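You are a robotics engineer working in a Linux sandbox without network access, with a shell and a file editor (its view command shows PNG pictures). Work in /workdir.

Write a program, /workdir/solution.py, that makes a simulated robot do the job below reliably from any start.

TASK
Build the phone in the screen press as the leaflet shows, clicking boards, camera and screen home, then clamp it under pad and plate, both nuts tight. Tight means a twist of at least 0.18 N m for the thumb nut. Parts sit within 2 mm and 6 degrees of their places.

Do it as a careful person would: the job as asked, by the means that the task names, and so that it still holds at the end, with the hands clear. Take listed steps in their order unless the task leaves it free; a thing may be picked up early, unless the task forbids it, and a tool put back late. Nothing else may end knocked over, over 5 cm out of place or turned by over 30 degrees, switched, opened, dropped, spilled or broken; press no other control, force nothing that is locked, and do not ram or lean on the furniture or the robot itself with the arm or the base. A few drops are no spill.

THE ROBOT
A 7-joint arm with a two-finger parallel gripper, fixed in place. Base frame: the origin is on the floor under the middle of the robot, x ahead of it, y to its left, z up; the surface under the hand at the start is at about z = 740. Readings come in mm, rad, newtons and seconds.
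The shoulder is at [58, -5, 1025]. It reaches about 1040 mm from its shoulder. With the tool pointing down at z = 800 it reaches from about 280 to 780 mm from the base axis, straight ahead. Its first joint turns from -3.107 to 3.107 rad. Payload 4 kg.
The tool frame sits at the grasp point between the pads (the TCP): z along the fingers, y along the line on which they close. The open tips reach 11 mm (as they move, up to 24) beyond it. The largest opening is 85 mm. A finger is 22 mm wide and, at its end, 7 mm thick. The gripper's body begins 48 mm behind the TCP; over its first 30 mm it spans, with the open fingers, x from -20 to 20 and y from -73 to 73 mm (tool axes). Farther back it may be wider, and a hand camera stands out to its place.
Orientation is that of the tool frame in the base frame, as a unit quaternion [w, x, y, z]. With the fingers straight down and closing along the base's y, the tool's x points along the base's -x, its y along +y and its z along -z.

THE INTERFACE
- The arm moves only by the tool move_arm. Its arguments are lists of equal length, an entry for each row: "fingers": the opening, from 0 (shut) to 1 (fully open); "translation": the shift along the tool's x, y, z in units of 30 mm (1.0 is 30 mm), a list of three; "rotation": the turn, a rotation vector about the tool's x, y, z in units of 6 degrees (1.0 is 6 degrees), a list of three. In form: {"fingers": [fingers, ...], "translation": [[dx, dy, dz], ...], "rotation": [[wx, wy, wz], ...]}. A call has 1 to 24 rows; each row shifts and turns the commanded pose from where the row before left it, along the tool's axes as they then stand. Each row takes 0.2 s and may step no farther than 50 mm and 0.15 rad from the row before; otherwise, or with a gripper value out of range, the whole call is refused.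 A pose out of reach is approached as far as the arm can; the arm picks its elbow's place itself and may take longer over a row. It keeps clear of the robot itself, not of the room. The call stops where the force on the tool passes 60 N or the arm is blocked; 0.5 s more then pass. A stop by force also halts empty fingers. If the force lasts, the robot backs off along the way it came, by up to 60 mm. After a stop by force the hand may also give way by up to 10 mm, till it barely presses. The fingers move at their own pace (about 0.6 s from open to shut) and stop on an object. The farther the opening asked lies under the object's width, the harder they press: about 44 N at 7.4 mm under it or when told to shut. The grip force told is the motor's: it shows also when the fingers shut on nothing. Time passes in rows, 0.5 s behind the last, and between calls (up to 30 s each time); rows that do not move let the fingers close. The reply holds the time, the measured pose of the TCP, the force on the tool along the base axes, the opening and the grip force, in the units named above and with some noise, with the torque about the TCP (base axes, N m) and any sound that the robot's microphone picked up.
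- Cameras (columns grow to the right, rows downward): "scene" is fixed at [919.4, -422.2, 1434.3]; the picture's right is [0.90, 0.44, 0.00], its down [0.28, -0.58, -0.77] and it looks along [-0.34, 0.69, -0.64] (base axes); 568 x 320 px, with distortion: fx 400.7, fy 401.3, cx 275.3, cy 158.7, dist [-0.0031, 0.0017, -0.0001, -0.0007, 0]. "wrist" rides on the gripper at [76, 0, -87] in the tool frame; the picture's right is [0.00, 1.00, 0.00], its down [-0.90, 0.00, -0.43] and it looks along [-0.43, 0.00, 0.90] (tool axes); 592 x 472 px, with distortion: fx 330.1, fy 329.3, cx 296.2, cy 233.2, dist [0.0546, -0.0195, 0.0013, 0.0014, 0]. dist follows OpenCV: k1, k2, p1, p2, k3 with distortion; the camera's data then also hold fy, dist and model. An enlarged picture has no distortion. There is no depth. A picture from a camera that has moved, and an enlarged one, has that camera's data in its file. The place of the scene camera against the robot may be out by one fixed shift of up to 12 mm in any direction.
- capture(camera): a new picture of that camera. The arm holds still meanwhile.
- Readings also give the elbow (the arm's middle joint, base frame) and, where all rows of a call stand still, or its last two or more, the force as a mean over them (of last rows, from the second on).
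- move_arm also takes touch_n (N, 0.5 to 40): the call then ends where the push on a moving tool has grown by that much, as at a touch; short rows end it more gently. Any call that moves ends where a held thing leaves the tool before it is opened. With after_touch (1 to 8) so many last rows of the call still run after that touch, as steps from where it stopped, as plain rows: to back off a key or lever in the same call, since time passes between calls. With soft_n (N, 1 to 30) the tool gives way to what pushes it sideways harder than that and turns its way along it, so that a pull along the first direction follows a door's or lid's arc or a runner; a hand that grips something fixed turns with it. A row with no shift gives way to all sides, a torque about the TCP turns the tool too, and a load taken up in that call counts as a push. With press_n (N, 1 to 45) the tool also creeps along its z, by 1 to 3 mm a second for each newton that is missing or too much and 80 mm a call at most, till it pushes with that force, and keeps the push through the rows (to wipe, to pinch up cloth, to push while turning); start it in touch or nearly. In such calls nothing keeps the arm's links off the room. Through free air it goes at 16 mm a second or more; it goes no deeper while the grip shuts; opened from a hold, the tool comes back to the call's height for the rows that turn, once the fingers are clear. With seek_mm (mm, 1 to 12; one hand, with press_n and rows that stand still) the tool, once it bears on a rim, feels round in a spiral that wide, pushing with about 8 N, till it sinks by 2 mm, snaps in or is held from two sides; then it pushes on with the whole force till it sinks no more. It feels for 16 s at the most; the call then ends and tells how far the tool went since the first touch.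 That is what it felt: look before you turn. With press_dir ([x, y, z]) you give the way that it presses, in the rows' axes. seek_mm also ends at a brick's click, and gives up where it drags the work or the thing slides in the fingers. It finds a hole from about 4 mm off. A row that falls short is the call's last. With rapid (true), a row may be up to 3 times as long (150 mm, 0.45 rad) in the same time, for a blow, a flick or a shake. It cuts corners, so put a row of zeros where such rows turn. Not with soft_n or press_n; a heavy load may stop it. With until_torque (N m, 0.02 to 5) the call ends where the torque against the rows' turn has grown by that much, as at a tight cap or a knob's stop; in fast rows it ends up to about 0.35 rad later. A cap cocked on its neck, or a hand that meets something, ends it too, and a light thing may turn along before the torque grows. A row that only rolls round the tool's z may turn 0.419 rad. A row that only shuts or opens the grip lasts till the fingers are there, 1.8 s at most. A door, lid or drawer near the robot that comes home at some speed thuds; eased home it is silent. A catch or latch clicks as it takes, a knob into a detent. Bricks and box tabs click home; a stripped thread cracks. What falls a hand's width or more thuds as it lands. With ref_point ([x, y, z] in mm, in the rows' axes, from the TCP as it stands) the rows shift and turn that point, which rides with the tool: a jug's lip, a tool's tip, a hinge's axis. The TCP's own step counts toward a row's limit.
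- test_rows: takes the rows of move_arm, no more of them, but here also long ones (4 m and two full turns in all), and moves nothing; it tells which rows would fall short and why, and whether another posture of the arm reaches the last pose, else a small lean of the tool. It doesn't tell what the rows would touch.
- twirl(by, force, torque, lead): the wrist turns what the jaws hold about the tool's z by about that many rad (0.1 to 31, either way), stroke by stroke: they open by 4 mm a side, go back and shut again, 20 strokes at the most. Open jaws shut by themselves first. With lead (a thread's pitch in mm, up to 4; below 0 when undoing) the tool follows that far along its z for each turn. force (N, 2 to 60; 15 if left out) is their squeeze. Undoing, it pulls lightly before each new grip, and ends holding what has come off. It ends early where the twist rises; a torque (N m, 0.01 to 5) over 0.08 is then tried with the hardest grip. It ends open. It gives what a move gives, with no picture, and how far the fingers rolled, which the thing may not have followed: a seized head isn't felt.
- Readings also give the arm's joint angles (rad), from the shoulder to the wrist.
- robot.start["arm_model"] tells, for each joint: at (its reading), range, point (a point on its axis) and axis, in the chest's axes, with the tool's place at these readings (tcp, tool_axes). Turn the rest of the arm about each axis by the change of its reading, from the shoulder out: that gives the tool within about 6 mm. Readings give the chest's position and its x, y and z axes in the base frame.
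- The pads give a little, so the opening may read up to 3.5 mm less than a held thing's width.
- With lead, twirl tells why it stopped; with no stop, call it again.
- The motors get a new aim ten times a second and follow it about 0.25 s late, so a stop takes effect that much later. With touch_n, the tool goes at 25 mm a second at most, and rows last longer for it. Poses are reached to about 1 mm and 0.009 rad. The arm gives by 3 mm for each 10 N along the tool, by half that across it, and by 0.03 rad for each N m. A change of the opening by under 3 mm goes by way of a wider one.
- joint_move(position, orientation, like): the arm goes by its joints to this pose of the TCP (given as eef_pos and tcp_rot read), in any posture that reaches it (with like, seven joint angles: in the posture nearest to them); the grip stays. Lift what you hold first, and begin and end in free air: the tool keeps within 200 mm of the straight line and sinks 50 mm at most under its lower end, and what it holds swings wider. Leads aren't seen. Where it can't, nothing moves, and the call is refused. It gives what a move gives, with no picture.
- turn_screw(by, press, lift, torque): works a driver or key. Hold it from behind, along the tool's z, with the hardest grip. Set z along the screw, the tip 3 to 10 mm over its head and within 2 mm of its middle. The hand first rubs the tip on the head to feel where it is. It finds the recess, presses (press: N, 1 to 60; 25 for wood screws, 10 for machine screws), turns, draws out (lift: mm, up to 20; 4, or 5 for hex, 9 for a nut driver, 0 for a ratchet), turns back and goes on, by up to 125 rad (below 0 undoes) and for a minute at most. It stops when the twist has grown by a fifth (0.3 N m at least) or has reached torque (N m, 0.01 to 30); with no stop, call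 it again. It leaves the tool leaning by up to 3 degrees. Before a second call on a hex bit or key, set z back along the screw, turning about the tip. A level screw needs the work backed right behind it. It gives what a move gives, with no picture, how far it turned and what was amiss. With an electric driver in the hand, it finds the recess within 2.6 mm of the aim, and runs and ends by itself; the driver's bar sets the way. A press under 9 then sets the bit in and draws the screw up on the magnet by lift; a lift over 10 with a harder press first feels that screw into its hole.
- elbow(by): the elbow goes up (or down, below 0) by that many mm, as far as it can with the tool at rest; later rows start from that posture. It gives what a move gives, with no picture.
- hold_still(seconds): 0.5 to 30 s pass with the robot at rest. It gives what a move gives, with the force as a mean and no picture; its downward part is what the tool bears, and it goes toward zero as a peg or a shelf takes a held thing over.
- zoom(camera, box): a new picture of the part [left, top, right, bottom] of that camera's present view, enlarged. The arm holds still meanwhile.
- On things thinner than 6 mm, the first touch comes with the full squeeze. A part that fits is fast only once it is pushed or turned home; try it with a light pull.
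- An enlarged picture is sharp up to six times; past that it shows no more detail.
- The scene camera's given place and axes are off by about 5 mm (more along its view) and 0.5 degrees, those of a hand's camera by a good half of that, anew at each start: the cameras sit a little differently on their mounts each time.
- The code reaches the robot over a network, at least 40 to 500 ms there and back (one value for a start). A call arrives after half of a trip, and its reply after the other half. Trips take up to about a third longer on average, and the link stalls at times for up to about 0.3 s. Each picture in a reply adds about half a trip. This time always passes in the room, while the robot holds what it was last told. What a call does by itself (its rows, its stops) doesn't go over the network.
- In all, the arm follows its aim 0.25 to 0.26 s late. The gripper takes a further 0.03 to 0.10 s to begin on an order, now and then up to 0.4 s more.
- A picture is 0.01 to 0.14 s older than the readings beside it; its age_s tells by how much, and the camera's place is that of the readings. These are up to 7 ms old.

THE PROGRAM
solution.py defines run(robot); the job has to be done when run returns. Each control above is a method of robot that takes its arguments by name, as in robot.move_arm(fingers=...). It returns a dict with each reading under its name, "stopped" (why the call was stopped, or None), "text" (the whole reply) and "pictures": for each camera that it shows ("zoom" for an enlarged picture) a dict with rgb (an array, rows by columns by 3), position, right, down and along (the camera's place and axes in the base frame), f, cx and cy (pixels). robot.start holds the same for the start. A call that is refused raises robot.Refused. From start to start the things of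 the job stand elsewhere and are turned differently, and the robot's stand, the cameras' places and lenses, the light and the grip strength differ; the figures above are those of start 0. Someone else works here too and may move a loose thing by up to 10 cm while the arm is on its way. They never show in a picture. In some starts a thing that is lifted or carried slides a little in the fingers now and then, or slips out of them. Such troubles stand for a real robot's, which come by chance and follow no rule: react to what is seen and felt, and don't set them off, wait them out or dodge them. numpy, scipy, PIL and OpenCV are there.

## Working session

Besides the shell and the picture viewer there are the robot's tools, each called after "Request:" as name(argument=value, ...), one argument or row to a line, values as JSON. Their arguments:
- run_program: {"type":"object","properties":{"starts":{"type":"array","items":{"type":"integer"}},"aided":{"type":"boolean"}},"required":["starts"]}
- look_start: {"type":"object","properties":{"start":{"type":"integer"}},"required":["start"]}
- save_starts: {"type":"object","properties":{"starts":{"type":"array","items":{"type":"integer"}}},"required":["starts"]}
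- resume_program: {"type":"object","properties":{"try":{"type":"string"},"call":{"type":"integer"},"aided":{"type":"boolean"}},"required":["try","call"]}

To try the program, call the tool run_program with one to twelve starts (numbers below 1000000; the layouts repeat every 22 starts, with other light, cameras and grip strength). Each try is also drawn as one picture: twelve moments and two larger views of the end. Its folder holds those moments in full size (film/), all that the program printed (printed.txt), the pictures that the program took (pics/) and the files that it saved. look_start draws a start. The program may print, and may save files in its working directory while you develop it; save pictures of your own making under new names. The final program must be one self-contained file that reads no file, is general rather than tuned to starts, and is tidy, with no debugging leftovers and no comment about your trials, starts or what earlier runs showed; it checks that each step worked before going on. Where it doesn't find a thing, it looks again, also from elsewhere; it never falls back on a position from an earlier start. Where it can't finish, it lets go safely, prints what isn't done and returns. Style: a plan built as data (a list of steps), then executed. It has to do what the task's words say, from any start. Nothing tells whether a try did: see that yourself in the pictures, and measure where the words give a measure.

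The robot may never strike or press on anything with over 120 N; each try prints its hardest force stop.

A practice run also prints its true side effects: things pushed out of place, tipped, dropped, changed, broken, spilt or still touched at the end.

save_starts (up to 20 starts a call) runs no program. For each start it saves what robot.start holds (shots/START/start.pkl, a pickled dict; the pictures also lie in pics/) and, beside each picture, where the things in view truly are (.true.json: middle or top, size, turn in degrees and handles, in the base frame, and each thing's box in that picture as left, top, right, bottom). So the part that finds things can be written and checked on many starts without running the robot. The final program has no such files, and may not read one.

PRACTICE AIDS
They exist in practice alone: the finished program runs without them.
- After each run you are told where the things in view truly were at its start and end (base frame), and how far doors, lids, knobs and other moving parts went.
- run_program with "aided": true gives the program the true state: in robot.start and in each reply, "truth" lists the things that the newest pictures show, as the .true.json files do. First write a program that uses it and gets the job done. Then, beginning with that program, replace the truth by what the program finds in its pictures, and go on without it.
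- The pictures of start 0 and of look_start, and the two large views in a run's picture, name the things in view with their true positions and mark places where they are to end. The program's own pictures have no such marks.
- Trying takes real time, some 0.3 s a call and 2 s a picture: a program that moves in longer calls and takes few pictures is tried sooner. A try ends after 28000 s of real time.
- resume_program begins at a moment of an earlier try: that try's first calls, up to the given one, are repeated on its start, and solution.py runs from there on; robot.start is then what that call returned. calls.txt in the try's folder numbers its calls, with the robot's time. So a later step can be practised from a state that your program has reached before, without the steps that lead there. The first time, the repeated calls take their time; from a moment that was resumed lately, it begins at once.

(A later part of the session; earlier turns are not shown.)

```bash
cd /workdir; cat src/70_hands.py
```

```text
# --------------------------------------------------------------------- hands

SQUEEZE = 5.5
SPREAD = 8.0
FINGERHOLDS = sorted(itertools.product((0, 5, -5, 9, -9), (0, 5, -5)), key=np.linalg.norm)


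@dataclass
class Grip:
    """A way to hold a thing: its pose in the tool frame and its width between the pads.

    `rest` is the way up in which it is set down when it is only being moved. With
    `play`, the thing may prove that much wider; `skew` is the angle by which the
    closing fingers swing it round first.
    """
    hold: np.ndarray
    width: float
    rest: np.ndarray
    cost: float = 0.0
    play: float = 0.0
    skew: float = 0.0

    def tool(self, pose):
        return pose @ inverse(self.hold)

    def swung(self, pose):
        pivot = carry(self.tool(pose), Z * tip_depth(self.width))
        return shift(*pivot) @ turn(Z, self.skew) @ shift(*-pivot) @ pose

    def skewed(self, skew):
        angle = math.radians(abs(skew))
        return replace(self, skew=skew, play=self.width * (1 / math.cos(angle) - 1) + 2 * PAD_HALF_WIDTH * math.tan(angle))

    @property
    def opening(self):
        return min(self.width + self.play + SPREAD, FULL_GAP)


POKE = Grip(shift(z=tip_depth(0)) @ FLIP, 0, np.eye(4))


def flat_grips(model, depths, leans=(0,)):
    """Grips across a flat thing, with the fingertips that far down its sides, the best first."""
    grips = []
    for quarter, lean, (rank, depth) in itertools.product(range(4), leans, enumerate(depths)):
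        length, width = model.size[quarter % 2], model.size[(quarter + 1) % 2]
        angle = math.radians(lean)
        low_corner = PAD_HALF_WIDTH * math.cos(angle) * np.clip(lean / 25, -0.8, 0.8)
        height = model.size[2] - depth + PAD_HALF_WIDTH * abs(math.sin(angle))
        shifts = (0, 4.3, -4.3) if length < 30 else length * np.array([0, 0.15, -0.15, 0.3, -0.3])
        for along in shifts if width + SPREAD < FULL_GAP else ():
            tool = (shift(z=height) @ pointing_down(90 * quarter) @ shift(x=along + low_corner) @ turn(Y, lean)
                    @ shift(z=-tip_depth(width)))
            grips.append(Grip(inverse(tool), width, np.eye(4), rank + abs(lean) / 10 + 6 * abs(along) / length))
    return sorted(grips, key=lambda grip: grip.cost)


def rolling_grips(model):
    """Steeply leaning grips near one end of a flat thing, which set it down on its other end, just past upright."""
    grips = []
    for quarter, (first, last) in itertools.product(range(4), ((50, -43), (-43, 50))):
        length, width = model.size[quarter % 2], model.size[(quarter + 1) % 2]
        corner = np.sign(first) * np.array([5 - length / 2, 0, 0])
        tool = (shift(z=1.4) @ pointing_down(90 * quarter) @ shift(*corner) @ turn(Y, first)
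                @ shift(np.sign(first) * PAD_HALF_WIDTH, 0, -tip_depth(width)))
        rest = resting(model, pointing_down(0) @ turn(Y, last) @ inverse(tool))
        hover = max(-carry(rest @ tool, finger_tips(width))[:, 2].min(), 0)
        grips.append(Grip(inverse(tool), width, shift(z=hover) @ rest, hover))
    return sorted(grips, key=lambda grip: grip.cost)


def nut_grip(nut, spin_angle, lean, past=3.5):
    """A grip across the nut's head, with the fingertips `past` its middle."""
    width = nut.size[0]
    tool = shift(z=NUT_WAIST) @ pointing_down(spin_angle) @ turn(Y, lean) @ shift(z=past - tip_depth(width))
    return Grip(inverse(tool), width, np.eye(4))


def resting(model, pose):
    """That way up, standing on the origin."""
    return shift(*-flat(model.middle(pose))) @ shift(z=-carry(pose, model.hull())[:, 2].min()) @ pose


def righting_grips(nut, pose):
    """Grips of a nut that lies that way, those first that set it down most nearly upright."""
    grips = []
    for spin_angle, lean in itertools.product(range(0, 360, 12), range(-180, 180, 8)):
        grip = nut_grip(nut, spin_angle, lean, 4.5)
        tool = grip.tool(pose)
        slant, sideways = tilt_of(tool @ FLIP), abs(math.degrees(math.asin(tool[2, 1])))
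        if slant > 52 or sideways > 26:
            continue
        for last in {float(np.clip(lean, -most + 8, most)) for most in (54, 46, 38)}:
            cost = max(abs(lean - last) - 10, 0) / 5 + (slant + abs(last)) / 30 + sideways / 6
            grips.append(replace(grip, rest=resting(nut, pointing_down(0) @ turn(Y, last) @ grip.hold), cost=cost))
    return sorted(grips, key=lambda grip: grip.cost)


def snatching_grips(nut, pose):
    """Grips that take a nut from any side, just as it lies."""
    grips, hull = [], carry(pose, nut.hull())
    for heading, lean, past, along in itertools.product(range(0, 360, 15), (0, 15, 25, 35, 45), (6, 3, 0), (0, 6, -6)):
        across = carry(turn(Z, -heading), hull)[:, 1]
        width = np.ptp(across)
        waist = carry(pose, Z * NUT_WAIST)
        off_centre = (across.min() + across.max()) / 2 - carry(turn(Z, -heading), waist)[1]
        tool = (shift(*waist) @ pointing_down(heading) @ shift(y=off_centre) @ turn(Y, lean)
                @ shift(along, 0, past - tip_depth(width)))
        cost = lean / 10 - past / 2 + abs(along) / 3
        grips.append(Grip(inverse(tool) @ pose, nut.size[2], resting(nut, pose), cost, width - nut.size[2]))
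    return sorted(grips, key=lambda grip: grip.cost)


def outline_of(model, pose, border=6.0):
    half = model.size[:2] / 2 + border
    return carry(pose, corners((-half[0], half[0]), (-half[1], half[1]), (0, model.size[2])))


class Hands:
    """Picks things up and puts them down."""

    def __init__(self, arm, bench, eyes):
        self.arm, self.bench, self.eyes = arm, bench, eyes
        self.held = self.grip = None

    def room(self, grip, pose, relief, opening):
        """How far the hand stays above everything while it shuts on or lets go of a thing there."""
        tool = grip.tool(pose)
        if not self.arm.reaches(tool):
            return -math.inf
        hands = [hand_points(gap) for gap in spaced(grip.width, opening, 9)]
        return min(relief.clearance(carry(tool, points), margins + 1.2) for points, margins in hands)

    def can_pick(self, thing, grip, relief):
        return self.room(grip, grip.swung(thing.pose), relief, grip.opening) > 0.3

    def pick(self, thing, grip):
        arm = self.arm
        if thing.tumbled:
            thing.missed_at += (thing.middle,)
        tool = grip.tool(grip.swung(thing.pose))
        upward = unit(Z - tool[:3, 1] * tool[2, 1])
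        arm.set_gap(grip.opening)
        arm.travel(shift(*(12 * upward)) @ tool, self.bench.relief(), headroom=4)
        view = self.eyes.snap(outline_of(thing.model, thing.pose))
        pose, quality = fit_level(thing.model, thing.pose, [view], 2.0)
        note('  pick', thing.name, 'q', quality, 'moved', difference(thing.pose, pose)[:3], 'skew', grip.skew, 'slant', tilt_of(tool @ FLIP), 'cost', grip.cost)
        if quality > 0.2:
            thing.pose, thing.doubted = pose, False
        elif not thing.doubted:
            thing.doubted = True
            raise Trouble(f"the {thing.name} is no longer where it was seen")
        for other in self.bench.pile_on(thing):
            other.tumbled = True
        tool = grip.tool(grip.swung(thing.pose))
        if arm.line(shift(*(0.8 * upward)) @ tool, touch_n=4)["stopped"]:
            raise Trouble(f"the fingers met something beside the {thing.name}")
        arm.settle(tool, across=0.9, upright=0.3)
        arm.set_gap(grip.width - SQUEEZE)
        change = difference(grip.hold, inverse(arm.pose) @ grip.swung(thing.pose)) * (1, 0, 1, 0, 1, 0)
        self.held, thing.fitted, thing.grounded = thing, False, False
        self.grip = Grip(nudged(grip.hold, change), np.clip(arm.gap, grip.width, grip.width + grip.play), grip.rest)
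        note('   closed', arm.gap, arm.grip, change[:3], arm.force)
        self.check_grip()
        if arm.rise(8, touch_n=7)["stopped"] and self.holds():
            self.let_go()
            raise Trouble(f"the {thing.name} is caught on something")
        self.check_grip()
        thing.missed_at = ()

    def holds(self):
        return self.held is not None and abs(self.arm.gap - self.grip.width) < 2.5 and self.arm.grip > 5

    def check_grip(self):
        if not self.holds():
            raise Trouble(f"the {self.held.name} is not in the fingers")
        self.held.pose = self.lie()

    def lie(self):
        """The present pose of the held thing."""
        return self.arm.pose @ self.grip.hold

    def bring(self, target, height):
        """Carry the held thing to a point above the target."""
        thing = self.held
        try:
            self.arm.travel(shift(z=height) @ self.grip.tool(target), self.bench.relief(thing),
                            carry(self.grip.hold, thing.model.hull()), headroom=4)
        finally:
            thing.pose = self.lie()
        self.check_grip()

    def gauge(self):
        """See how the held thing really sits in the fingers."""
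        thing = self.held
        view = self.eyes.snap(outline_of(thing.model, thing.pose, 9))
        slides = [shift(*(self.arm.pose[:3, 0] * along)) @ thing.pose for along in (0, 3, -3, 6, -6)]
        results = [fit(thing.model, start, [view], 2.0, 0.2, 2.0) for start in slides]
        pose, quality = max(results, key=lambda result: result[1] - 0.1 * (result is not results[0]))
        note('   gauge q', quality, difference(self.grip.hold, inverse(self.arm.pose) @ pose) * (1, 1, 1, 57, 57, 57), against_truth(thing, pose))
        if quality > 0.2:
            thing.pose, self.grip.hold = pose, inverse(self.arm.pose) @ pose

    def let_go(self):
        self.held.pose = self.lie()
        self.arm.set_gap(self.grip.width + 5)
        self.held = self.grip = None
        self.arm.back_off(12)

    def can_roll(self, thing, relief):
        return any(self.can_pick(thing, grip, relief) for grip in rolling_grips(thing.model))

    def resting_place(self, thing, grip, spots, relief):
        """A pose on one of the spots in which a thing held that way can be let go and dealt with further, or None."""
        upended = isinstance(thing.model, Nut) or tilt_of(grip.rest) > 45
        to_be_rolled = thing.face_down and not upended
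        for spot in spots:
            rests = [spot @ turn(Z, angle) @ grip.rest for angle in range(0, 360, 30 if upended or to_be_rolled else 180)]
            for rest in sorted(rests, key=lambda pose: angle_between(pose, thing.pose)):
                if (self.room(grip, rest, relief, grip.width + 5) > (-1.5 if upended else -0.5)
                        and (not to_be_rolled or self.can_roll(replace(thing, pose=rest), relief))):
                    return rest
        return None

    def set_down(self, rest):
        self.bring(rest, 9)
        self.arm.touch_down(16)
        self.let_go()

    def relocate(self, thing, grips):
        """Move the thing to a free place with the first grip that will do; tells whether one did."""
        relief, spots = self.bench.relief(thing), self.bench.free_spots(thing)
        for grip in grips:
            if self.can_pick(thing, grip, relief) and (rest := self.resting_place(thing, grip, spots, relief)) is not None:
                note('  aside', thing.name, 'to', desc(inverse(self.bench.board) @ rest))
                self.pick(thing, grip)
                self.set_down(rest)
                thing.put_at += (place_of(rest),)
                return True
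        return False

    def tip_over(self, thing, way):
        """Push over a thing that stands on its edge on the board."""
        arm, way = self.arm, unit(flat(way))
        foot = flat(thing.middle) + Z * (self.bench.board[2, 3] + BOARD_THICKNESS)
        height = np.ptp(carry(thing.pose, thing.model.hull())[:, 2])
        arm.rise(height)
        self.hover(level_pose(foot - 20 * way + Z * max(0.6 * height, 8), heading_of(way)), 20)
        fallen = turn(np.cross(Z, way), 90) @ thing.pose
        thing.pose, thing.tumbled = level_pose(foot + way * (height / 2 + 2), heading_of(fallen[:3, 0])), True
        if not arm.touch_down(20):
            arm.line(shift(*(20 * way)) @ arm.aim, touch_n=5)
        arm.back_off(15)

    def turn_over(self, thing):
        """Bring a flat part that is not face up a quarter or half turn on; tells whether it could be gripped for that."""
        rolled = thing.face_down
        if not self.relocate(thing, rolling_grips(thing.model) if rolled else flat_grips(thing.model, (7, 4))):
            return False
        self.tip_over(thing, thing.pose[:3, 2 if rolled else 1])
        return True

    def slides(self, thing, relief):
        """The shifts that nothing bars the thing from, the short ones first."""
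        model, shifts = thing.model, []
        hull = carry(thing.pose, model.hull(max(1.5, model.radius / 12)) * (1 - (3, 3, 0) / model.size))
        least = min(relief.clearance(hull, 0.5), 0) - 0.6
        for angle in yaw_of(self.bench.board) + np.arange(0, 360, 45):
            steps = np.outer((5, 8, 11, 15, 20, 26, 33, 41, 50, 60, 70), carry(turn(Z, angle), X))
            shifts += itertools.takewhile(lambda step: relief.clearance(hull + step, 0.5) > least, steps)
        return sorted(shifts, key=lambda step: round(np.linalg.norm(step)))

    def drag(self, thing, step, relief):
        """Slide the thing under the shut fingertips; tells whether there was room to set them on it."""
        arm, hull = self.arm, carry(thing.pose, thing.model.hull(2))
        for (x, y), angle in itertools.product(FINGERHOLDS, range(0, 360, 30)):
            spot = level_pose(thing.middle, yaw_of(self.bench.board) + angle) @ shift(x, y)
            points = carry(inverse(spot), hull)
            spot = spot @ shift(z=points[np.all(abs(points[:, :2]) < (13.5, 9.5), axis=1), 2].max())
            if all(self.room(POKE, shift(*part) @ spot, relief, 0) > 0.3 for part in np.linspace(0, step, 6)):
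                note('  drag', thing.name, step, (x, y), angle)
                self.touch(spot, 4, quarters=1)
                arm.line(shift(*(step + 3 * unit(step))) @ arm.aim, step=3, rest=1)
                arm.back_off(15)
                thing.pose, thing.tumbled = shift(*step) @ thing.pose, thing.tumbled or not thing.grounded
                return True
        return False

    def drag_free(self, thing, grips):
        """Slide a thing off from what it lies against, to where one of the grips will do; tells whether it could."""
        relief = self.bench.relief(thing)
        lowest = carry(thing.pose, thing.model.hull())[:, 2].min()
        for step in self.slides(thing, relief):
            fallen = replace(thing, pose=level_pose(flat(thing.middle) + step + Z * lowest, yaw_of(thing.pose)))
            if (relief.clearance(carry(fallen.pose, thing.model.hull(4)), -1) > -2.5
                    and any(self.can_pick(fallen, grip, relief) for grip in grips) and self.drag(thing, step, relief)):
                return True
        return False

    def shove(self, thing):
        """Slide a thing for which there is no grip in some direction, so that it comes to lie differently."""
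        relief = self.bench.relief(thing)
        steps = [*self.arm.dice.permutation(self.slides(thing, relief)), *self.arm.dice.permutation(circle(8, 0, 8))]
        if not any(self.drag(thing, step, relief) for step in steps):
            raise Trouble(f"there is no way to get at the {thing.name}")

    def move_aside(self, thing):
        """Put a thing in a free place, level and easy to reach, turning it toward upright if need be."""
        model = thing.model
        if isinstance(model, Nut):
            return self.relocate(thing, righting_grips(model, thing.pose) + snatching_grips(model, thing.pose))
        depths = (model.size[2] - 1.3, 3.0, 2.5)
        grips = flat_grips(model, depths, (0, 15, -15, 25, -25, 35, 45))
        return ((not thing.face_up and self.turn_over(thing)) or self.relocate(thing, grips)
                or self.drag_free(thing, flat_grips(model, depths[1:2])) or self.relocate(thing, flat_grips(model, (1.3,)))
                or self.relocate(thing, (grip.skewed(skew) for skew in (12, -12, 22, -22, 32, -32) for grip in grips)))

    def lower(self, target, start, slack):
        """Lower the held thing onto the target, feeling round for its seat; tells whether it got there."""
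        arm = self.arm
        tool = self.grip.tool(target)
        arm.settle(shift(z=start) @ tool, across=0.25, upright=0.8)
        self.check_grip()
        arm.touch_down(start + 3)
        note('   down', carry(inverse(target), place_of(self.lie())), 'slack', slack, arm.force)
        for radius in (1.1, 1.8):
            if self.lie()[2, 3] - target[2, 3] < slack:
                break
            middle = shift(z=arm.pose[2, 3] - 2 - tool[2, 3]) @ tool
            ring = [shift(*carry(turn(Z, angle), radius * X)) @ middle for angle in range(0, 420, 30)]
            arm.follow([middle, *ring, middle])
            note('   ring', carry(inverse(target), place_of(self.lie())), arm.force)
        return self.lie()[2, 3] - target[2, 3] < slack

    def align(self, target):
        """Lift the held thing just clear of what it was lowered on, and bring it exactly over the target."""
        height = self.lie()[2, 3] - target[2, 3] + 0.7
        self.arm.settle(shift(z=height) @ self.grip.tool(target), across=0.25)
        note('   align', carry(inverse(target), place_of(self.lie())), self.arm.force)

    def hover(self, spot, height, quarters=4):
        """Bring the tips of the shut fingers that high above a spot, in the handiest of so many quarter turns."""
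        arm = self.arm
        arm.set_gap(0)
        tools = [shift(*(place_of(spot) + Z * tip_depth(0))) @ pointing_down(yaw_of(spot) + 90 * k) for k in range(quarters)]
        tool = min(tools, key=lambda pose: angle_between(pose, arm.aim) + 999 * (not arm.reaches(pose)))
        arm.travel(shift(z=height) @ tool, self.bench.relief(), headroom=3)

    def touch(self, spot, force, quarters=4):
        """Set the shut fingers on a spot with that force; gives the force reading in free air."""
        arm = self.arm
        self.hover(spot, 7, quarters)
        rest_force = arm.rest_force()
        if not arm.touch_down(15):
            raise Trouble("the fingers felt nothing where they were to push")
        arm.bear(force, rest_force)
        return rest_force

    def feel_height(self, spot):
        """How far above a spot the surface is."""
        heights = []
        for _ in range(2):
            self.touch(spot, 3)
            heights.append(self.arm.tip()[2] - spot[2, 3])
            self.arm.back_off(8)
        return float(np.mean(heights))

    def push(self, spot, force):
        """Push on a spot, rubbing if it stands proud; gives how far above it the fingers came to rest."""
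        arm = self.arm
        rest_force = self.touch(spot, 3)
        note('   touch', arm.tip() - place_of(spot), arm.force, arm.snaps)
        if arm.tip()[2] - spot[2, 3] > 0.9:
            middle = arm.aim
            for way in (X, Y):
                arm.follow([shift(*(spot[:3, :3] @ way * reach)) @ middle for reach in (1, 2, 3, 1, -1, -3, -1, 0)])
                note('   rub', arm.tip() - place_of(spot), arm.force, arm.snaps)
        arm.bear(force, rest_force)
        height = arm.tip()[2] - spot[2, 3]
        note('   push', arm.tip() - place_of(spot), arm.force, arm.snaps)
        arm.back_off(8)
        return height
```

```bash
cd /workdir; cat src/30_models.py
```

```text
# -------------------------------------------------------------------- models

BRIGHT, DARK = 1, -1


@dataclass
class Face:
    """A flat, convex patch of a thing, as seen from above."""
    outline: np.ndarray
    z: float
    colour: str = None
    contrast: int = 0
    near_z: float = None
    edges: bool = True


def rectangle(xs, ys, z, colour=None, contrast=0, chamfer=0.0, **options):
    """near_z is the height of the edge that shows on the sides facing the camera (nan: none)."""
    (x0, x1), (y0, y1) = (span if isinstance(span, tuple) else (-span, span) for span in (xs, ys))
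    c = chamfer
    outline = [(x0 + c, y0), (x1 - c, y0), (x1, y0 + c), (x1, y1 - c),
               (x1 - c, y1), (x0 + c, y1), (x0, y1 - c), (x0, y0 + c)]
    return Face(np.array(outline if c else outline[::2], float), z, colour, contrast, **options)


def disc(x, y, radius, z, colour=None, contrast=0, **options):
    count = int(np.clip(4 * round(radius), 4, 28))
    angles = 2 * np.pi * (np.arange(count) + 0.5) / count
    ring = radius / math.cos(math.pi / count) * np.c_[np.cos(angles), np.sin(angles)]
    return Face(ring + (x, y), z, colour, contrast, **options)


def depth_inside(outline, points):
    sides = np.roll(outline, -1, axis=0) - outline
    inward = unit(np.c_[-sides[:, 1], sides[:, 0]])
    return ((points[:, None, :2] - outline) * inward).sum(axis=2).min(axis=1)


class Model:
    """The size of a thing, with sample points on its edges and colours."""

    def __init__(self, size, faces, symmetric=False, stands_on=None):
        self.size = np.array(size, float)
        self.faces = faces
        self.symmetric = symmetric
        self.radius = math.hypot(*size[:2]) / 2
        self.edges = self.sample_edges()
        self.colours = self.sample_colours(stands_on)

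    def sample_edges(self):
        rows = []
        pitch = max(2.0, self.radius / 14)
        for face in self.faces:
            breadth = np.ptp(face.outline, axis=0).min()
            near_z = face.z if face.near_z is None else face.near_z
            for start, end in zip(face.outline, np.roll(face.outline, -1, axis=0)):
                length = np.linalg.norm(end - start)
                tangent = (end - start) / length
                slanted_corner = len(face.outline) == 8 and 0.1 < abs(tangent[0]) < 0.9 and breadth > 20
                if not face.edges or slanted_corner or length < 1.2 < np.ptp(face.outline, axis=0).max() / 4:
                    continue
                count = max(1, round(length / pitch))
                for u in (np.arange(count) + 0.5) / count:
                    rows.append((*(start + u * (end - start)), face.z, *tangent, 0, tangent[1], -tangent[0], 0,
                                 length / count, face.contrast, breadth, near_z))
        rows = np.array(rows)
        return dict(point=rows[:, 0:3], tangent=rows[:, 3:6], normal=rows[:, 6:9], length=rows[:, 9],
                    contrast=rows[:, 10], breadth=rows[:, 11], near_z=rows[:, 12])

    def edges_seen_from(self, eye, window):
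        """The edges that show from there and are coarse enough for a search window that wide."""
        edges = dict(self.edges)
        sight = unit(eye - edges["point"])
        facing = (sight * edges["normal"]).sum(axis=1) > 0.03
        edges["point"] = np.c_[edges["point"][:, :2], np.where(facing, edges["near_z"], edges["point"][:, 2])]
        use = (~np.isnan(edges["point"][:, 2]) & (sight[:, 2] > 0.25)
               & ((edges["breadth"] > 1.2 * window) | (edges["length"] > 2 * edges["breadth"])))
        return {key: value[use] for key, value in edges.items()}

    def sample_colours(self, stands_on):
        """Groups of (colour, whether it is wanted there, points); the last group lies just outside."""
        half = self.size[:2] / 2
        step = max(0.7, self.radius / 60)
        grid = corners(spaced(-half[0], half[0], step), spaced(-half[1], half[1], step), [0])
        names = np.full(len(grid), "", object)
        inset = min(1.2, self.radius / 14)
        for face in self.faces:
            depth = depth_inside(face.outline, grid)
            names[depth > -inset] = ""
            names[depth > inset] = face.colour or ""
            grid[depth > inset, 2] = face.z
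        dice = np.random.default_rng(0)
        groups = [(name, True, dice.permutation(grid[names == name])[:24]) for name in sorted(set(names) - {""})]
        around = half + 3 + self.radius / 30
        ring = corners(spaced(-around[0], around[0], around[0] / 3), spaced(-around[1], around[1], around[1] / 2.5),
                       [self.size[2] / 2])
        ring = ring[np.isclose(abs(ring[:, :2]), around).any(axis=1)]
        body = self.faces[0].colour
        if stands_on:
            return groups + [(stands_on, True, ring)]
        return groups + ([(body, False, ring)] if body else [])

    def top(self, pose):
        """The box that stands for the thing in a relief."""
        if tilt_of(pose) < 30:
            return pose @ shift(z=self.size[2]), self.size[:2] / 2
        frame = shift(*self.middle(pose)) @ turn(Z, heading_of(pose[:3, 2]))
        points = carry(inverse(frame) @ pose, self.hull())
        return frame @ shift(z=points[:, 2].max()), abs(points[:, :2]).max(axis=0)

    def tops(self, pose):
        return [self.top(pose)]

    def middle(self, pose):
        return carry(pose, (0, 0, self.size[2] / 2))

    def hull(self, step=10.0):
        x, y, z = self.size
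        return box_skin(((-x / 2, x / 2), (-y / 2, y / 2), (0, z)), step)


def top_box(frame, xs, ys, z):
    return frame @ shift(np.mean(xs), np.mean(ys), z), (np.ptp(xs) / 2, np.ptp(ys) / 2)


class Housing(Model):
    """A tray, parted into bays by ribs."""

    def tops(self, pose):
        if tilt_of(pose) > 30:
            return [self.top(pose)]
        return ([top_box(pose, (-64, 64), (-30, 30), FLOOR)] + [top_box(pose, *rib, RIB_TOP) for rib in RIBS]
                + [top_box(pose, *wall, RIM_TOP) for wall in WALLS])


def circle(radius, z, count):
    angles = np.linspace(0, 2 * np.pi, count, endpoint=False)
    return np.c_[radius * np.cos(angles), radius * np.sin(angles), np.full(count, z)]


class Nut(Model):
    """A knurled head on a collar; it may lie any way up."""

    DRUMS = ((13.2, 6.0, 16.0), (8.0, 0.0, 6.0))
    RIMS = ((13.0, 15.8, 36), (13.0, 6.2, 36), (7.9, 0.1, 24), (3.3, 16.0, 16), (3.3, 0.0, 16))

    def __init__(self):
        super().__init__((26.4, 26.4, 16), [disc(0, 0, 13, 16, "gold")], symmetric=True)

    def drums(self):
        return [np.vstack([circle(radius, z, 20) for z in ends]) for radius, *ends in self.DRUMS]

    def hull(self, step=None):
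        return np.vstack(self.drums())

    def edges_seen_from(self, eye, window):
        points = np.vstack([circle(*rim) for rim in self.RIMS])
        tangents = unit(np.cross(Z, points))
        for radius, low, high in self.DRUMS:
            for side in (1, -1):
                flank = side * radius * unit(np.cross(Z, eye))
                points = np.vstack([points, flank + np.outer(spaced(low + 1.5, high - 1.5, 2), Z)])
        tangents = np.vstack([tangents, np.tile(Z, (len(points) - len(tangents), 1))])
        sight = unit(eye - points)
        path = points[:, None] + np.arange(1.0, 30)[:, None] * sight[:, None]
        hidden = np.any([(np.hypot(path[..., 0], path[..., 1]) < radius - 0.3) & (path[..., 2] > low)
                         & (path[..., 2] < high) for radius, low, high in self.DRUMS], axis=(0, 2))
        normals = np.cross(tangents, sight)
        use = ~hidden & (np.linalg.norm(normals, axis=1) > 0.45)
        return dict(point=points[use], tangent=tangents[use], normal=unit(normals[use]),
                    length=np.full(use.sum(), 1.5), contrast=np.zeros(use.sum()))


NONE = math.nan
BOARD_THICKNESS = 6.0
PRESS_TOP = 20.0
BRACKET_TOP = 24.0
STUD_X, STUD_TOP = 82.0, 54.0
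FLOOR, RIB_TOP, RIM_TOP = 2.0, 4.3, 5.3
PART_HEIGHT = 5.0
NUT_WAIST = 11.0
LEAFLET = (420.0, 306.0)

BRACKETS = [(tuple(sorted((sx * xs[0], sx * xs[1]))), tuple(sorted((sy * ys[0], sy * ys[1]))))
            for sx in (1, -1) for sy in (1, -1) for xs, ys in (((43.8, 69.8), (30.1, 35.8)), ((64.1, 69.8), (9.8, 35.8)))]

WALLS = [((-64, 64), (-30, -28)), ((-64, 64), (28, 30)), ((-64, -60), (-30, 30)), ((60, 64), (-30, 30))]
RIBS = [((-39.6, -38.8), (-27, 27)), ((22.7, 23.5), (-27, 27)), ((41.8, 42.6), (13.5, 27)),
        ((-59, -40.5), (13.55, 14.35)), ((-59, -40.5), (-10.6, -9.8)), ((24.5, 59), (12.05, 12.85))]

# The blocks that the job board has for its parts: middle, half size and height.
BLOCKS = {
    "screen": ((-205, 2), (60, 26), 5),
    "plate": ((0, -90), (93, 22), 7),
    "main board": ((-160, -90), (15.5, 17.5), 7),
    "battery": ((-245, -90), (28, 25.5), 7),
    "charging board": ((140, -95), (7.7, 9), 7),
    "camera": ((190, -95), (6, 5), 7),
    "card reader": ((240, -95), (6.4, 5), 7),
    "speaker": ((165, -40), (7.7, 6), 7),
    "motor": ((215, -40), (7.7, 4.2), 7),
}


MODELS = {
    "board": Model((620, 280, BOARD_THICKNESS), [
        rectangle(310, 140, BOARD_THICKNESS, "blue", chamfer=12, near_z=NONE),
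    ], symmetric=True),
    "press": Model((196, 96, PRESS_TOP), [
        rectangle(97.7, 47.7, PRESS_TOP - 1.5, "black", DARK, near_z=NONE),
        *[rectangle(xs, ys, BRACKET_TOP - 0.4, "lime", BRIGHT) for xs, ys in BRACKETS],
    ], symmetric=True, stands_on="blue"),
    "housing": Housing((128, 60, RIM_TOP), [
        rectangle(64, 30, RIM_TOP, None, chamfer=6),
        rectangle(60, 28, FLOOR, "pale", edges=False),
        rectangle((-56.25, -43.25), (17.0, 25.2), FLOOR, "peach"),
        rectangle((-56.25, -43.25), (-5.45, 9.15), FLOOR, "lilac"),
        rectangle((-56.25, -43.25), (-24.95, -13.95), FLOOR, None, DARK),
        rectangle((45.9, 56.9), (15.7, 25.1), FLOOR, "pink"),
        rectangle((30.05, 53.75), (-21.2, 4.8), FLOOR, "mint"),
        *[rectangle(*rib, RIB_TOP, None, DARK, near_z=FLOOR) for rib in RIBS],
    ]),
    "main board": Model((35, 39, PART_HEIGHT), [
        rectangle(17.5, 19.5, 2.8, "green", near_z=NONE),
        rectangle((-17, -12), (8, 18.5), 5, "pale", BRIGHT),
        rectangle((-7.0, -1.1), (8.9, 14.9), 3.8, "black", DARK, near_z=2.8),
        rectangle((3, 16.5), (5, 18.5), 5, "black", DARK, near_z=2.8),
        rectangle((-16.3, 2.7), (-18.2, -1.2), 5, "pale", BRIGHT),
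        rectangle((6.1, 16.3), (-18.2, -7.2), 5, "pale", BRIGHT),
    ]),
    "card reader": Model((16.8, 13.8, PART_HEIGHT), [
        rectangle(8.3, 6.8, 4.9, "pale", BRIGHT),
        *[rectangle((x - 1, x + 1), 3.9, 5, "straw", DARK) for x in (-4.5, 0, 4.5)],
    ], symmetric=True),
    "camera": Model((16.2, 13.8, PART_HEIGHT), [
        rectangle(8.1, 6.9, 4.2, "red"),
        disc(0, 0, 5.6, 5, "black", DARK, near_z=4.2),
        disc(0, 0, 2.55, 5),
    ], symmetric=True),
    "charging board": Model((19.3, 22, PART_HEIGHT), [
        rectangle(9.65, 11, 2.8, "navy"),
        rectangle((-9.5, -1.8), 4.3, 4.6, "pale", BRIGHT, chamfer=1.2, near_z=NONE),
        rectangle((5.4, 8.7), 9.5, 5, "black", DARK, near_z=2.8),
    ]),
    "motor": Model((19.3, 12.3, PART_HEIGHT), [
        rectangle(9.6, 6.1, 4.9, "orange"),
        rectangle(4.9, 5.05, 5, "orange"),
    ], symmetric=True),
    "speaker": Model((19.3, 16.2, PART_HEIGHT), [
        rectangle(9.65, 8.1, 4.9, "black", DARK, near_z=NONE),
        rectangle(6.8, 5.4, 5, None, edges=False),
        *[disc(2.06 * i, 2.38 * j, 0.65, 5, None, BRIGHT) for i in range(-3, 4) for j in range(-2, 3)],
    ], symmetric=True),
    "battery": Model((60, 55, PART_HEIGHT), [
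        rectangle(30, 27.5, 5, "black", near_z=NONE),
        rectangle((-25, 16), (-20, 20), 5, None, edges=False),
        rectangle((21.3, 30), 27.5, 5, "yellow", BRIGHT),
        rectangle((24, 28.8), 8.25, 5, None, DARK),
    ]),
    "screen": Model((128, 60, 4.8), [
        rectangle(64, 30, 4.4, "black", DARK, chamfer=6, near_z=NONE),
        disc(51.5, 20.5, 2.7, 4.6, "navy", BRIGHT),
        rectangle((56.6, 58.8), 8, 4.6, None, BRIGHT),
        Face(np.array([(61, -10.5), (43.5, -28), (61, -28)]), 4.6, "red", BRIGHT),
    ]),
    "pad": Model((118, 52, 8), [rectangle(59, 26, 8, "yellow", near_z=NONE)], symmetric=True),
    "plate": Model((190, 48, 8), [
        rectangle(95, 24, 8, "pale"),
        disc(-STUD_X, 0, 4.1, 8, None, DARK), disc(STUD_X, 0, 4.1, 8, None, DARK),
    ], symmetric=True),
    "nut": Nut(),
}


def other_sides(name, colour, stands):
    """A part as it looks on its face and, if it can stand so, on its long and on its short edge."""
    x, y, z = MODELS[name].size
    sizes = [(x, y, z), (x, z, y), (y, z, x)] if stands else [(x, y, z)]
    return [Model((a, b, c), [rectangle(a / 2, b / 2 - 0.2 * (c > z), c - 0.4 * (c == z), colour, near_z=near)
                              for near in (0, None)], symmetric=True) for a, b, c in sizes]


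# The parts that are small enough to tumble when they fall.
OTHER_SIDES = {name: other_sides(name, colour, stands) for name, colour, stands in [
    ("main board", "green", False), ("charging board", "navy", False), ("card reader", "pale", True),
    ("camera", "red", True), ("motor", "orange", True), ("speaker", "slate", True)]}
```

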